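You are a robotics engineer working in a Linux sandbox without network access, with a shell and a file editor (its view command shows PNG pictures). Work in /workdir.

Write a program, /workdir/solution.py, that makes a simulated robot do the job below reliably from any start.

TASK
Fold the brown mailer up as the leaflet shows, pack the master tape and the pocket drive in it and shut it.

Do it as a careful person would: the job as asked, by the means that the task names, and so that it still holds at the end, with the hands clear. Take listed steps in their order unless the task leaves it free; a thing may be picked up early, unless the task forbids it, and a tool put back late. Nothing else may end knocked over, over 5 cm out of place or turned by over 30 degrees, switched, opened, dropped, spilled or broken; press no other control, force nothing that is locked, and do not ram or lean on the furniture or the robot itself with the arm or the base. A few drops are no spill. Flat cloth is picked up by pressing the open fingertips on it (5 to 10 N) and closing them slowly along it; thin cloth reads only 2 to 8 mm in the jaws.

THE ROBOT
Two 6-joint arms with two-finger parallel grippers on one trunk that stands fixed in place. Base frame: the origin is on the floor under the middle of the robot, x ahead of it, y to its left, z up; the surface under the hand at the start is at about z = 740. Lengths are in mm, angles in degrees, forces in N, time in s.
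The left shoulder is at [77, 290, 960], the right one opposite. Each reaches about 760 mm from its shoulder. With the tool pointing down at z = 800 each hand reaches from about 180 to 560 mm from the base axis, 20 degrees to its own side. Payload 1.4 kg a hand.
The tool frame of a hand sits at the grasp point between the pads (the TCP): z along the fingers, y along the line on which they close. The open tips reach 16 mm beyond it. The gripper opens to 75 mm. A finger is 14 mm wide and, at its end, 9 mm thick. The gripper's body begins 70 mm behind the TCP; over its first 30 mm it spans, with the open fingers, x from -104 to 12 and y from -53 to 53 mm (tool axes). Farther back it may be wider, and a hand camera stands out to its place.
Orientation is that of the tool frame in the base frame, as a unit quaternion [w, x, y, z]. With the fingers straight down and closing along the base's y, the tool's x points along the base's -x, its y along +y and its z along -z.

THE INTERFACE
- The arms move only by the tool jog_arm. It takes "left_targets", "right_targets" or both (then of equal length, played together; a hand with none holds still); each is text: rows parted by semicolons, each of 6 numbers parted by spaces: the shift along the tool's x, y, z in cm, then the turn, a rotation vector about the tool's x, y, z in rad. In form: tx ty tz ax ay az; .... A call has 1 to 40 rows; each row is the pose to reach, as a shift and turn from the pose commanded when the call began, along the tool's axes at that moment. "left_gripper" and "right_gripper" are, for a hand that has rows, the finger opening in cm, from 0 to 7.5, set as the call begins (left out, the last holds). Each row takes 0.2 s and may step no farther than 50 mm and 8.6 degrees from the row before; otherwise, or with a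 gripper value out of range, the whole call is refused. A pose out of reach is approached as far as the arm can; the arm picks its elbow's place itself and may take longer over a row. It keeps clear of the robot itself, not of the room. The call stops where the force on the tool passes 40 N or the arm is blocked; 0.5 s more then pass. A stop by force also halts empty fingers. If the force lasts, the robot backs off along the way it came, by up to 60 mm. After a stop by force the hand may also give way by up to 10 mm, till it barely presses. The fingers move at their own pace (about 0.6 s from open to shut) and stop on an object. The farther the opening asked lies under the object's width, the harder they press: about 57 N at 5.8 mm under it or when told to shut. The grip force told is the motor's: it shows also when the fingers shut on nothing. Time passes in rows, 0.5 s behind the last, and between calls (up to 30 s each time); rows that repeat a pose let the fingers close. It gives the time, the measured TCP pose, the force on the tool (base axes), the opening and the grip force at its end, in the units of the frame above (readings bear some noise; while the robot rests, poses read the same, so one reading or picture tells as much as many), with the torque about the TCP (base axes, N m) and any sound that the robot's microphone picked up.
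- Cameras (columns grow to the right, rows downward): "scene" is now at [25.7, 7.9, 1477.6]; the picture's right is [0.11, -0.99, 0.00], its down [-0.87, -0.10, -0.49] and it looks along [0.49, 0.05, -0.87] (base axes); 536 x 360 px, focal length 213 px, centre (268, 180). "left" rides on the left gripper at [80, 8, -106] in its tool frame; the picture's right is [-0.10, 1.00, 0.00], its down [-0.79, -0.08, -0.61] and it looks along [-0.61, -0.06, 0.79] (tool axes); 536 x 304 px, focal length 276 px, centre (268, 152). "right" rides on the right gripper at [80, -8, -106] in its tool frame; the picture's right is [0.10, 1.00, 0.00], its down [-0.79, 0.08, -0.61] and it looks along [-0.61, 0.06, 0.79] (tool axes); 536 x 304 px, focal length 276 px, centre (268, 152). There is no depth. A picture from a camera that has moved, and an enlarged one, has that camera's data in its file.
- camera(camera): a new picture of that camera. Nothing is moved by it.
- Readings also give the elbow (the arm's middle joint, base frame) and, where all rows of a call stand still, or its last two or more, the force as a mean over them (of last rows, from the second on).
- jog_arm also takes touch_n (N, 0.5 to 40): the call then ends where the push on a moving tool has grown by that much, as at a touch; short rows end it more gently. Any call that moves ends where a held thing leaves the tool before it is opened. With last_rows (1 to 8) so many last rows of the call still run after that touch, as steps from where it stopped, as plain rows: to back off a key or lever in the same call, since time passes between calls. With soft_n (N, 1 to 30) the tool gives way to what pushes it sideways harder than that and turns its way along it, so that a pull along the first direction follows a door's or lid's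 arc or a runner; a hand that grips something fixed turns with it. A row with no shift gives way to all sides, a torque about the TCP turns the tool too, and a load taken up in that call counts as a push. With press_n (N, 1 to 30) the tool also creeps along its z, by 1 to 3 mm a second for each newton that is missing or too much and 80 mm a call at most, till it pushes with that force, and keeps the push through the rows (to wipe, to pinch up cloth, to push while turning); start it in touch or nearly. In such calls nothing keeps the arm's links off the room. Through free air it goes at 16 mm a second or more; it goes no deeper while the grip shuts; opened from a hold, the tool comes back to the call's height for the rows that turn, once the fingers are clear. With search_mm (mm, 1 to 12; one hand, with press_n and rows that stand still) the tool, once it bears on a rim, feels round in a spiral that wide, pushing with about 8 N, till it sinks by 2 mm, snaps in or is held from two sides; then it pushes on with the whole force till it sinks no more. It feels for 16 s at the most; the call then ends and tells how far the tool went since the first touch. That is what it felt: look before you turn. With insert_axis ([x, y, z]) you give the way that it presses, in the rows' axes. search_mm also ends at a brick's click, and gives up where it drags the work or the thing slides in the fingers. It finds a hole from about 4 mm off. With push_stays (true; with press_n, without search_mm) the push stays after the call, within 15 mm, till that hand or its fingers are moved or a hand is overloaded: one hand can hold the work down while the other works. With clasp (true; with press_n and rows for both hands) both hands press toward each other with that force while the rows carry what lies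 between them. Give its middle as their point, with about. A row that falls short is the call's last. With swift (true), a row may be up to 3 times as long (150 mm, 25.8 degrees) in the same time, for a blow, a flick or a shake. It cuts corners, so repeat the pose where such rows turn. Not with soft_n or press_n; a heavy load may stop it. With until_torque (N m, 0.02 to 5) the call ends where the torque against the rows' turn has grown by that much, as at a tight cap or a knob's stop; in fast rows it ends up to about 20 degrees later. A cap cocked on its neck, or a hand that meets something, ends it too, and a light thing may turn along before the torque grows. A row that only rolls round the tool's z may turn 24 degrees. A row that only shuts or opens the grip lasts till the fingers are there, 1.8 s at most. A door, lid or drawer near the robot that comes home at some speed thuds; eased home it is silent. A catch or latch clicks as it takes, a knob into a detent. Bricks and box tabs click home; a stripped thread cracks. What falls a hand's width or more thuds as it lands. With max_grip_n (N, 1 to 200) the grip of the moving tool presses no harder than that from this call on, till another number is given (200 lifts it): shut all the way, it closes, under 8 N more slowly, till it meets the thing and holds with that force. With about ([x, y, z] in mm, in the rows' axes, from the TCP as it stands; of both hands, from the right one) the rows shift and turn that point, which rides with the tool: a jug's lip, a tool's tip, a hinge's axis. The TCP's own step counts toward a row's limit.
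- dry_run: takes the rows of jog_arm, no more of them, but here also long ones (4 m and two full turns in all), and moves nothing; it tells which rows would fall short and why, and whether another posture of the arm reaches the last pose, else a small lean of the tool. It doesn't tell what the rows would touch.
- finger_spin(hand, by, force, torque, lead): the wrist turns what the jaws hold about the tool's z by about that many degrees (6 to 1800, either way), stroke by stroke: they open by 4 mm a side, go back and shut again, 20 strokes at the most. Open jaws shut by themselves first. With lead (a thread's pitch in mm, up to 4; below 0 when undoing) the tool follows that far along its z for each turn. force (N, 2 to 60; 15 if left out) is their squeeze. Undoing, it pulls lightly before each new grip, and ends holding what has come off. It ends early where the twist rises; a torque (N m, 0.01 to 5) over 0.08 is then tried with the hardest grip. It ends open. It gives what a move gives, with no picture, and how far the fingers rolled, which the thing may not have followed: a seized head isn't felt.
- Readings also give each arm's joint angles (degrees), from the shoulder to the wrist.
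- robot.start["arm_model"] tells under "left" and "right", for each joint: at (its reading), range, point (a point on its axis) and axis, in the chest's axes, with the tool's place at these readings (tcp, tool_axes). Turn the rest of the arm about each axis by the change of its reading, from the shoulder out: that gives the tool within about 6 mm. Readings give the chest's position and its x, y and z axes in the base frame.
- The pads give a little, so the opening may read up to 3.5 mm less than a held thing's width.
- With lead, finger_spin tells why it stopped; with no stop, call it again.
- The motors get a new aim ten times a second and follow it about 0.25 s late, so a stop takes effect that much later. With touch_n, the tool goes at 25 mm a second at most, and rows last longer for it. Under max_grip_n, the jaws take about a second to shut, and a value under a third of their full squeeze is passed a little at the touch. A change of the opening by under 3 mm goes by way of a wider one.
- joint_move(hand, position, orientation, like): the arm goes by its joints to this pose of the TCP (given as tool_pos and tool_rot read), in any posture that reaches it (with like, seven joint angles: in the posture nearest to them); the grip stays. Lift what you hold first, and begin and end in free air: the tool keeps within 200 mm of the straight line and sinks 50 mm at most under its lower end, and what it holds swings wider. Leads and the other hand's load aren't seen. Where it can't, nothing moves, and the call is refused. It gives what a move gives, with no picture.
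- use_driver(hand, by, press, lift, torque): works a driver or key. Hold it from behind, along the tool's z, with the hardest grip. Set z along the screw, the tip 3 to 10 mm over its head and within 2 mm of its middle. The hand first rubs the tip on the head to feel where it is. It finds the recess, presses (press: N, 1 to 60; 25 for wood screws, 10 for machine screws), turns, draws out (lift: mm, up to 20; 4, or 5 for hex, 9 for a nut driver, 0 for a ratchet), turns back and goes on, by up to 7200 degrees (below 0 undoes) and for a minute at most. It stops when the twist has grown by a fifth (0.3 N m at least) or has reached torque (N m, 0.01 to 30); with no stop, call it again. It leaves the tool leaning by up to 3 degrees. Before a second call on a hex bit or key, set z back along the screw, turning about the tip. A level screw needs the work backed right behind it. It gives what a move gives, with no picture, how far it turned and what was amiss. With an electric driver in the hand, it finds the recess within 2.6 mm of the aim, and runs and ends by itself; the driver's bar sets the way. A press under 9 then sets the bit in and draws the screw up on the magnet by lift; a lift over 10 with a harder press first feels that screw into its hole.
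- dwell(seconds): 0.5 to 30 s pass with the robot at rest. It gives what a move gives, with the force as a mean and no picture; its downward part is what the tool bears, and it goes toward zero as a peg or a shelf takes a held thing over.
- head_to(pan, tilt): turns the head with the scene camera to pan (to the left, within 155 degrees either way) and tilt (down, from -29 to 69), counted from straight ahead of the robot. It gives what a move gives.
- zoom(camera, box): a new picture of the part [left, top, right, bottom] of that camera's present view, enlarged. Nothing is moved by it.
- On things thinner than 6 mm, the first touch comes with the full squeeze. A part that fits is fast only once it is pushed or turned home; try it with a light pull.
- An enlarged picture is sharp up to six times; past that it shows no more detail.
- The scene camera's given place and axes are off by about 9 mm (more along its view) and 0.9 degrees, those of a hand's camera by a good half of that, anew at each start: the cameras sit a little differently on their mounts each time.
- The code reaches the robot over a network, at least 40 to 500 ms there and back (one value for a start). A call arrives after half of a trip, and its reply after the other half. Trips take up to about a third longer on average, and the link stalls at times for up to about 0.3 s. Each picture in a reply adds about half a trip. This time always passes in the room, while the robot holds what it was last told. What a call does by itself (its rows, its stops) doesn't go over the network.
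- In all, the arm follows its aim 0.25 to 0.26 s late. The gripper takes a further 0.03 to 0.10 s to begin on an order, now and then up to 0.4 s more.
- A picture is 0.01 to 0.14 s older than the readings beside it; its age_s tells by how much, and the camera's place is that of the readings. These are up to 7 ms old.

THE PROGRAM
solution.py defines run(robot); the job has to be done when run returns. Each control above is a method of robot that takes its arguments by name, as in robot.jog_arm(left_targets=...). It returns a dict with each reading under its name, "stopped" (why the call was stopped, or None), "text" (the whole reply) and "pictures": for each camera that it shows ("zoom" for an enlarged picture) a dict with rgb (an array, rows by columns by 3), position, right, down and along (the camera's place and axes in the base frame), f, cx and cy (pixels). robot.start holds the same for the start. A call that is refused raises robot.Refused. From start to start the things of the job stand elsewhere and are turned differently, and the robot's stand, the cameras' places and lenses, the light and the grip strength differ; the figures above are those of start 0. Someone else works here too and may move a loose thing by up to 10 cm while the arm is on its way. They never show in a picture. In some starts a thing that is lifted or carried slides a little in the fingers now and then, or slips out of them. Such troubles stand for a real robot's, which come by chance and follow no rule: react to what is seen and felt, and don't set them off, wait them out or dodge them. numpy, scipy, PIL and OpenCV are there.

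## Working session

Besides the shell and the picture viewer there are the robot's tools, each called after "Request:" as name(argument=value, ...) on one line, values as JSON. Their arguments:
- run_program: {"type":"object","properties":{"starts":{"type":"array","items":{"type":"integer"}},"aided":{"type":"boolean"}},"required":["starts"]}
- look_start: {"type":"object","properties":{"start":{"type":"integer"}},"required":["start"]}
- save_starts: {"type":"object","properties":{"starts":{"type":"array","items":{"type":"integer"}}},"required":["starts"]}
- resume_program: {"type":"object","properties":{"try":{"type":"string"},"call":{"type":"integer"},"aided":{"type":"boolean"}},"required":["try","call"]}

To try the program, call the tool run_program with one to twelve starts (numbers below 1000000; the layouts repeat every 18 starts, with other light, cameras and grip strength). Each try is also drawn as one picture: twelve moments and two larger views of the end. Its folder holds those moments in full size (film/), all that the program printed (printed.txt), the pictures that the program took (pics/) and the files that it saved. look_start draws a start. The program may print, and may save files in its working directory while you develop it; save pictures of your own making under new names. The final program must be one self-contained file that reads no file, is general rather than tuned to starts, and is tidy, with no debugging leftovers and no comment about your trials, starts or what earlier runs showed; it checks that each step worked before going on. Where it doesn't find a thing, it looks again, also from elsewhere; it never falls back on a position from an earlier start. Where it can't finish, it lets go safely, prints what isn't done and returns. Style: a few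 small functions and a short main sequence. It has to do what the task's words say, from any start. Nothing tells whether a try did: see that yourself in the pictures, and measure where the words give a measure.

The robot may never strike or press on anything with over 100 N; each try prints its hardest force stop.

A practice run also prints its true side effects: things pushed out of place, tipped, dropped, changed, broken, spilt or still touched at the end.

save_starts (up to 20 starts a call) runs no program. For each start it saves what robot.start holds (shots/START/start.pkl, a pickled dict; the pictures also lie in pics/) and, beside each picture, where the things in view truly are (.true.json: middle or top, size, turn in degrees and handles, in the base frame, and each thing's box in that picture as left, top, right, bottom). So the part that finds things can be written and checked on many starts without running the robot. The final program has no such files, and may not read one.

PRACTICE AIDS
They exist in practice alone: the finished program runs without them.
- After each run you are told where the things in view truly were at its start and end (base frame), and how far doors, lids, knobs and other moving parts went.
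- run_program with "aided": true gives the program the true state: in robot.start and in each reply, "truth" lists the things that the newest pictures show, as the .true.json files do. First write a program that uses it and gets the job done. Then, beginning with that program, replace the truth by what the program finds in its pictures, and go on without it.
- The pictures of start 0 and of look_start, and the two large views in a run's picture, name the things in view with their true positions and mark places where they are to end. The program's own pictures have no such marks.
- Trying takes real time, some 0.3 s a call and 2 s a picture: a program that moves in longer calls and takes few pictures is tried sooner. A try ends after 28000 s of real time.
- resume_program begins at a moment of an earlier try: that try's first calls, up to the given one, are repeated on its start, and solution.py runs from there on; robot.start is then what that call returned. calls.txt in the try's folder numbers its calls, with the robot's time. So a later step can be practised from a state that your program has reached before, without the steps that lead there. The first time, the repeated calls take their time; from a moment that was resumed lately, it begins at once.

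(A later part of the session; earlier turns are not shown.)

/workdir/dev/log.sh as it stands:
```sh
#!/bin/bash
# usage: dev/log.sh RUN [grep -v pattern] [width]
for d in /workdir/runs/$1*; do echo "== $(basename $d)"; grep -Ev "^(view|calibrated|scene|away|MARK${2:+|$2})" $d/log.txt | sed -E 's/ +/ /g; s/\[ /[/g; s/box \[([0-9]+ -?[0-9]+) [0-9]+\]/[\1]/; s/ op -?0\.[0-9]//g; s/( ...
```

View /workdir/runs/050_start6/film.png

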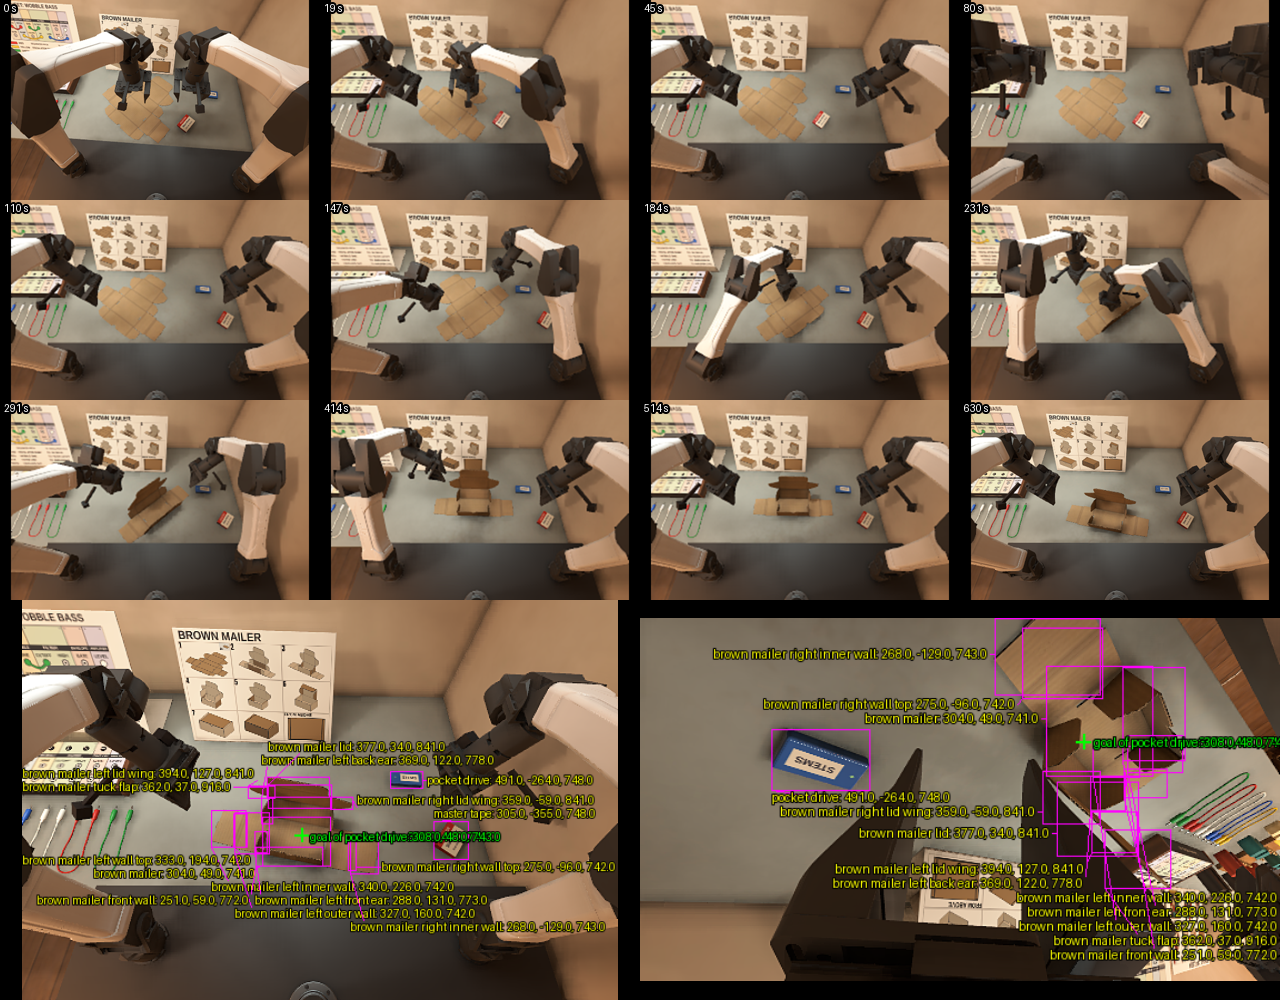

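```bash
cd /workdir; for d in runs/050_* runs/049_*; do echo -n "${d#runs/}: "; awk '/^touch.*bw=/{f=1} /^(carried|grip)/{if(f)exit} f' $d/log.txt | sed -E 's/ +/ /g; s/\[ /[/g' | sed -E 's/^touch.* L \[([^]]*)\] F \[([^]]*)\].* R \[.*/T[\1]/; s/^lift.*(bw=[0-9?-]+).*/\1/; s/^look.* (bw=[^ ]*).*/see \1/; s/^look.*/see 0/; s/^over.*(bw=[^ ]* l=[^ ]* llw=[^ ]*) L \[([^]]*)\] F \[([^]]*)\].*/OVER \1 F[\3]/; s/^rest.*(bw=[^ ]* l=[^ ]* llw=[^ ]*).*/rest \1/; s/([0-9])\.[0-9]?/\1/g' | cut -c1-60| tr '\n' ';' | cut -c1-330; echo; done
```

```text
050_start10: T[-88 205 -2];bw=3;see 0;T[-88 204 -2];bw=42;see bw=11(11);OVER bw=12? l=8 llw=33 F[0 0 -1];rest bw=77 l=1 llw=25;see bw=79(77);MARK back 108;

050_start11: T[-89 205 -2];bw=2;see 0;T[-89 204 -2];bw=8;see bw=5(8);T[-89 205 -2];bw=42;see bw=8(11);OVER bw=12? l=10 llw=45 F[2 2 -3];rest bw=73 l=1 llw=25;see bw=76(73);MARK back 127;

050_start13: T[-89 206 -2];bw=2;see 0;T[-90 206 -2];bw=9;see bw=7(9);OVER bw=10? l=9 llw=26 F[0 -0 -0];rest bw=78 l=1 llw=18;see bw=80(78?);MARK back 111;

050_start14: T[-88 204 -1];bw=2;see 0;T[-88 203 -0];bw=41;see bw=8(10);OVER bw=11? l=7 llw=30 F[1 0 -1];rest bw=66 l=0 llw=21;see bw=67(66);MARK back 123;

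050_start17: T[-90 206 -1];bw=4;see bw=7(4);OVER bw=4? l=61 llw=27 F[-0 0 -1];rest bw=43 l=32 llw=16;see bw=44(43);OVER bw=43? l=46 llw=21 F[0 -0 -1];rest bw=66 l=34 llw=17;see bw=65(66);MARK back 111;

050_start2: T[-87 207 -2 ];bw=3;see bw=5(3);T[-89 206 -2];bw=42;see bw=13(10);OVER bw=11? l=8 llw=34 F[0 -0 -1];rest bw=77 l=1 llw=23;see bw=79(77);MARK back 114;

050_start3: T[-89 204 -2];bw=3;see 0;T[-88 204 -2];bw=42;see bw=9(11);OVER bw=12? l=9 llw=32 F[1 0 -1];rest bw=77 l=1 llw=26;see bw=77(77);MARK back 137;

050_start4: T[-89 206 -0];bw=2; TEXT#92 left hand out of reach, approached as far as the ar; TEXT#93 left hand out of reach, approached as far as the ar;see 0;T[-88 205 0];bw=7;see bw=10(10);OVER bw=10? l=7 llw=30 F[1 0 -1];rest bw=69 l=1 llw=20;see bw=69(69);MARK back 116;

050_start5: T[-89 206 -3];bw=2;see 0;T[-89 207 -3];bw=9;see bw=11(9);OVER bw=9? l=8 llw=26 F[0 -0 -2];rest bw=71 l=0 llw=18;see bw=72(71);MARK back 140;

050_start6: T[-89 205 -1 ];bw=4;see bw=6(4);OVER bw=4? l=64 llw=22 F[0 -0 -3];rest bw=42 l=34 llw=14;see bw=43(42);OVER bw=42? l=50 llw=18 F[-0 -0 0];rest bw=66 l=36 llw=14;see bw=94(65);MARK back 111;

050_start7: T[-89 205 -1];bw=4;see 0;T[-89 205 -1];bw=42;see bw=10(11);OVER bw=12? l=8 llw=33 F[1 0 -2];rest bw=77 l=1 llw=24;see bw=78(77?);MARK back 125;

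050_start9: T[-88 206 -1];bw=2;see 0;T[-88 206 -2 ];bw=9;see bw=9(9);OVER bw=9? l=9 llw=24 F[0 -0 -2];rest bw=78 l=1 llw=16;see bw=79(77);MARK back 120;

049_start0: T[-89 203 -1];bw=3;see 0;T[-89 203 -2 ];bw=42;see bw=9(11);OVER bw=11? l=9 llw=32 F[1 0 -1 ];rest bw=77 l=1 llw=24;see bw=78(77);MARK back 131;

049_start1: T[-90 205 -1];bw=2;see 0;T[-89 206 -1];bw=9;see bw=8(9);OVER bw=9? l=8 llw=26 F[0 -0 -1];rest bw=78 l=1 llw=17;see bw=79(78);MARK back 115;

049_start15: T[-92 208 -2];bw=5;see 0;T[-91 209 -1];bw=42;see bw=9(11);OVER bw=11? l=8 llw=34 F[-0 -0 -1];rest bw=77 l=1 llw=23;see bw=78(77);MARK back 120;

049_start16: T[-86 205 -1];bw=2;see 0;T[-86 205 -2];bw=9;see bw=9(9);OVER bw=10? l=10 llw=22 F[0 -0 -1];rest bw=78 l=1 llw=15;see bw=79(78);MARK back 114;

049_start3: T[-88 204 -2];bw=2;see 0;T[-89 204 -2];bw=8;see bw=7(8);OVER bw=9? l=7 llw=29 F[1 0 -1];rest bw=75 l=1 llw=19;see bw=75(75);MARK back 135;

049_start8: T[-90 205 -2];bw=3;see bw=6(3);T[-88 206 -2];bw=42;see bw=13(11);OVER bw=12? l=9 llw=35 F[0 -0 -0];rest bw=78 l=1 llw=25;see bw=78(78?);MARK back 123;
```

```bash
cd /workdir; dev/log.sh 050_start14 'look' 200 | sed -n '/MARK tray/,$p' | head -5; dev/log.sh 050_start14 'look' 200 | tail -42 | head -24; echo; dev/log.sh 050_start3 'look' 200 | tail -26 | head -16
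```

```text
 TEXT#284 the right forearm leant on something, up to 6 N
FAILED a move was stopped #284 t=628 [395 23] -90/0 R [371 -89 14] F [0 -0 0] L [-246 -77 189] F [0 -0 0] op 45.1
STOPPED stopped in row 4 (right hand): the arm was blocked; the commanded pose is now the measured one
 TEXT#285 the right forearm leant on something, up to 11 N
saw #291 master tape 0.06 [366 2 743] 93 err [28 358] -30 tilt 0
saw #293 master tape 0.81 [331 -350 740] 124 err [-6 5] 1 tilt 0
saw #296 master tape 0.76 [328 -357 740] 123 err [-10 -1] 0 tilt 0
gripped #298 t=652 [395 23] -90/0 R [372 -68 12] F [0 1 -5]
FAILED the master tape is not in the fingers #300 t=656 [395 23] -90/0 R [359 -43 17] F [3 -1 -3] op 74 L [-246 -77 189] F [0 0 0] op 45.1
saw #304 master tape 0.06 [366 2 743] 93 err [17 359] -28 tilt 0
saw #306 master tape 0.82 [343 -351 740] 122 err [-5 5] 0 tilt 0
saw #309 master tape 0.76 [340 -357 740] 122 err [-9 0] 0 tilt 0
 TEXT#311 the right forearm leant on something, up to 6 N
gripped #311 t=678 [395 23] -90/0 R [372 -55 13] F [0 1 -5]
 TEXT#312 the right forearm leant on something, up to 9 N
FAILED the master tape is not in the fingers #313 t=682 [395 23] -90/0 R [359 -32 17] F [3 -1 -3] op 74 L [-246 -77 189] F [0 0 0] op 45.1
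saw #317 master tape 0.06 [366 2 743] 93 err [2 362] -27 tilt 0
saw #319 master tape 0.83 [357 -353 740] 120 err [-6 6] -0 tilt 0
saw #322 master tape 0.76 [354 -361 740] 119 err [-10 -1] -1 tilt 0
 TEXT#324 the right forearm leant on something, up to 6 N
gripped #324 t=705 [395 23] -90/0 R [371 -43 12] F [1 1 -4]
 TEXT#325 the right forearm leant on something, up to 13 N
FAILED the master tape is not in the fingers #326 t=708 [395 23] -90/0 R [359 -14 17] F [3 -1 -2] op 73 L [-245 -78 189] F [0 0 0] op 45.1
saw #330 master tape 0.06 [366 2 743] 93 err [-14 357] -28 tilt 0

saw #290 master tape 0.05 [399 68 743] -1 err [-228 222] -82 tilt 0
saw #292 master tape 0.77 [622 -149 740] -98 err [-4 4] 1 tilt 0
slid master tape #296 t=715 [396 20] -92/0 R [193 -2 14] F [0 -2 -7]
saw #300 master tape 0.05 [398 68 743] -1 err [3 241 ] 83 tilt 0
saw #302 master tape 0.78 [391 -172 740] -83 err [-3 0] 1 tilt 0
slid master tape #306 t=738 [396 20] -92/0 R [216 1 13] F [1 -0 -5]
saw #310 master tape 0.05 [398 68 743] -1 err [4 259 ] 83 tilt 0
saw #312 master tape 0.76 [391 -190 740] -83 err [-2 0] 1 tilt 0
slid master tape #316 t=761 [396 20] -92/0 R [214 -1 14] F [-0 -2 -6 ]
saw #320 master tape 0.05 [399 67 743] -3 err [6 258] 82 tilt 0
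saw #322 master tape 0.75 [390 -190 740] -83 err [-2 0] 1 tilt 0
slid master tape #326 t=784 [396 20] -92/0 R [214 -2 14] F [-1 -1 -6 ]
saw #330 master tape 0.05 [398 68 743] -1 err [5 259 ] 83 tilt 0
saw #332 master tape 0.75 [390 -190 740] -83 err [-2 0] 1 tilt 0
slid master tape #336 t=806 [396 20] -92/0 R [215 -2 14] F [-1 -1 -6]
saw #340 master tape 0.05 [399 67 743] -3 err [6 257] 82 tilt 0
```

View /workdir/runs/050_start14/film.png

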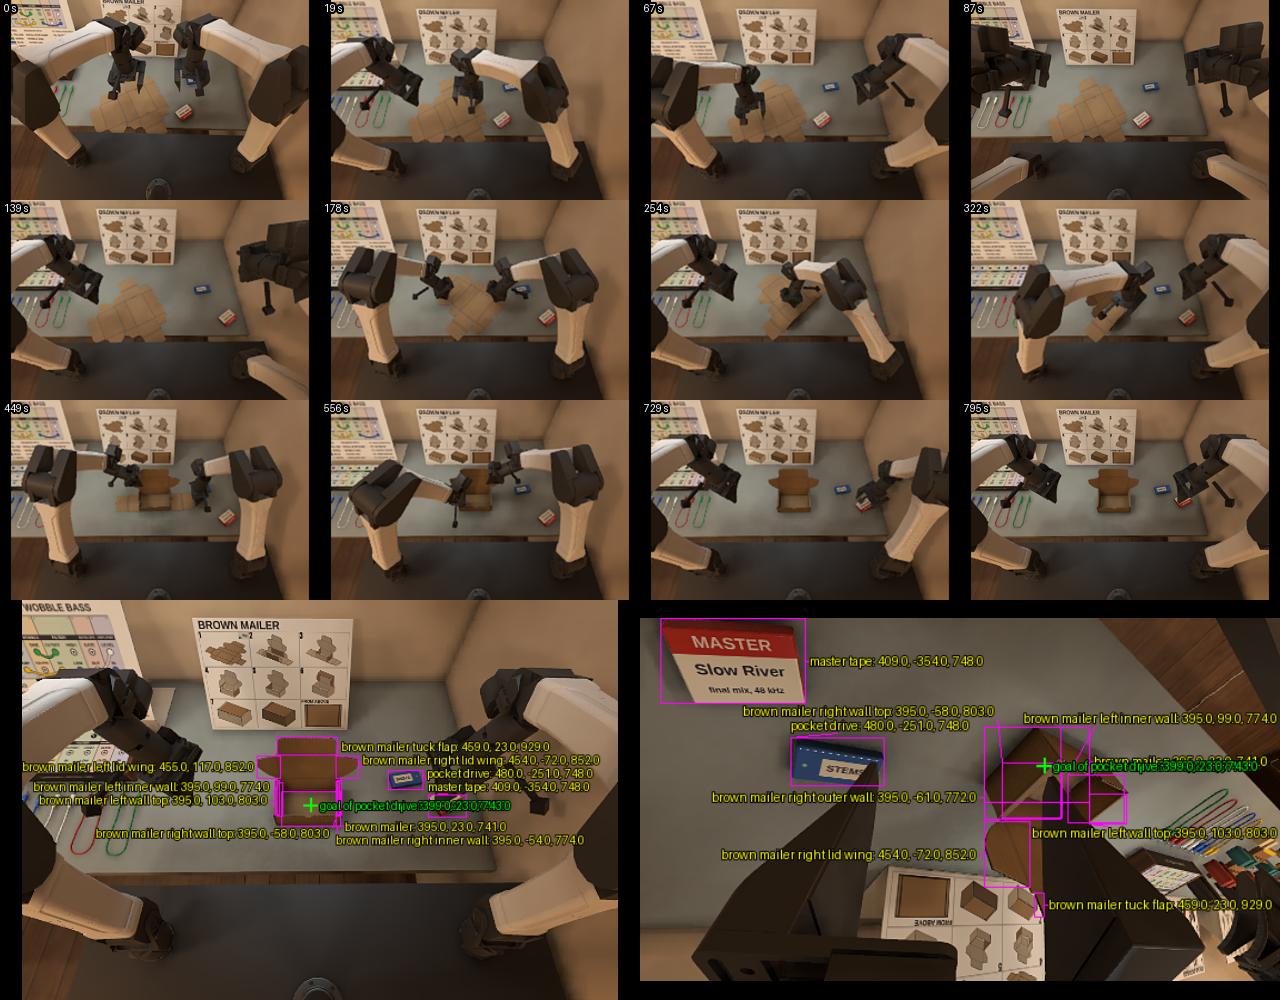

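```bash
cd /workdir && wc -l src/*.py && cat dev/mk.sh && cat dev/m17.py
```

```text
  280 src/a_core.py
   96 src/b_model.py
  160 src/c_see.py
  109 src/d_table.py
  263 src/m_job.py
   62 src/n_step.py
   86 src/o_place.py
  186 src/o_things.py
  262 src/p_fold.py
  124 src/p_lid.py
  114 src/x_dev.py
 1742 total
#!/bin/bash
# usage: dev/mk.sh main.py [RUN MARK]  (development build with truth helpers; STATE = the mark of that run)
cd /workdir; (cat src/a_core.py src/b_model.py src/c_see.py src/d_table.py dev/model.py src/m_job.py src/x_dev.py src/n_step.py src/o_*.py src/p_*.py
if [ -n "$2" ]; then python3 -c "
import pickle,glob,sys
f=sorted(glob.glob('runs/$2*/marks.pkl'))[-1]; s=pickle.load(open(f,'rb'))['$3']; print('STATE =',repr(s)); print('resume',f,s[1]['calls'][1],file=sys.stderr)"; else echo "STATE = None"; fi
cat "$1") > solution.py
python3 dev/names.py
def main(job):
    clear_space(job)
    place_blank(job)
    mark(job, 'placed')
    fold_walls(job)
    place_tray(job)
    pack(job)
    mark(job, 'packed')
    close_up_lid(job)
    job.hands.dwell(10); look(job); report(job, 'end', 'fw bw l tf llw rlw'); shot(job, rad=110)
```

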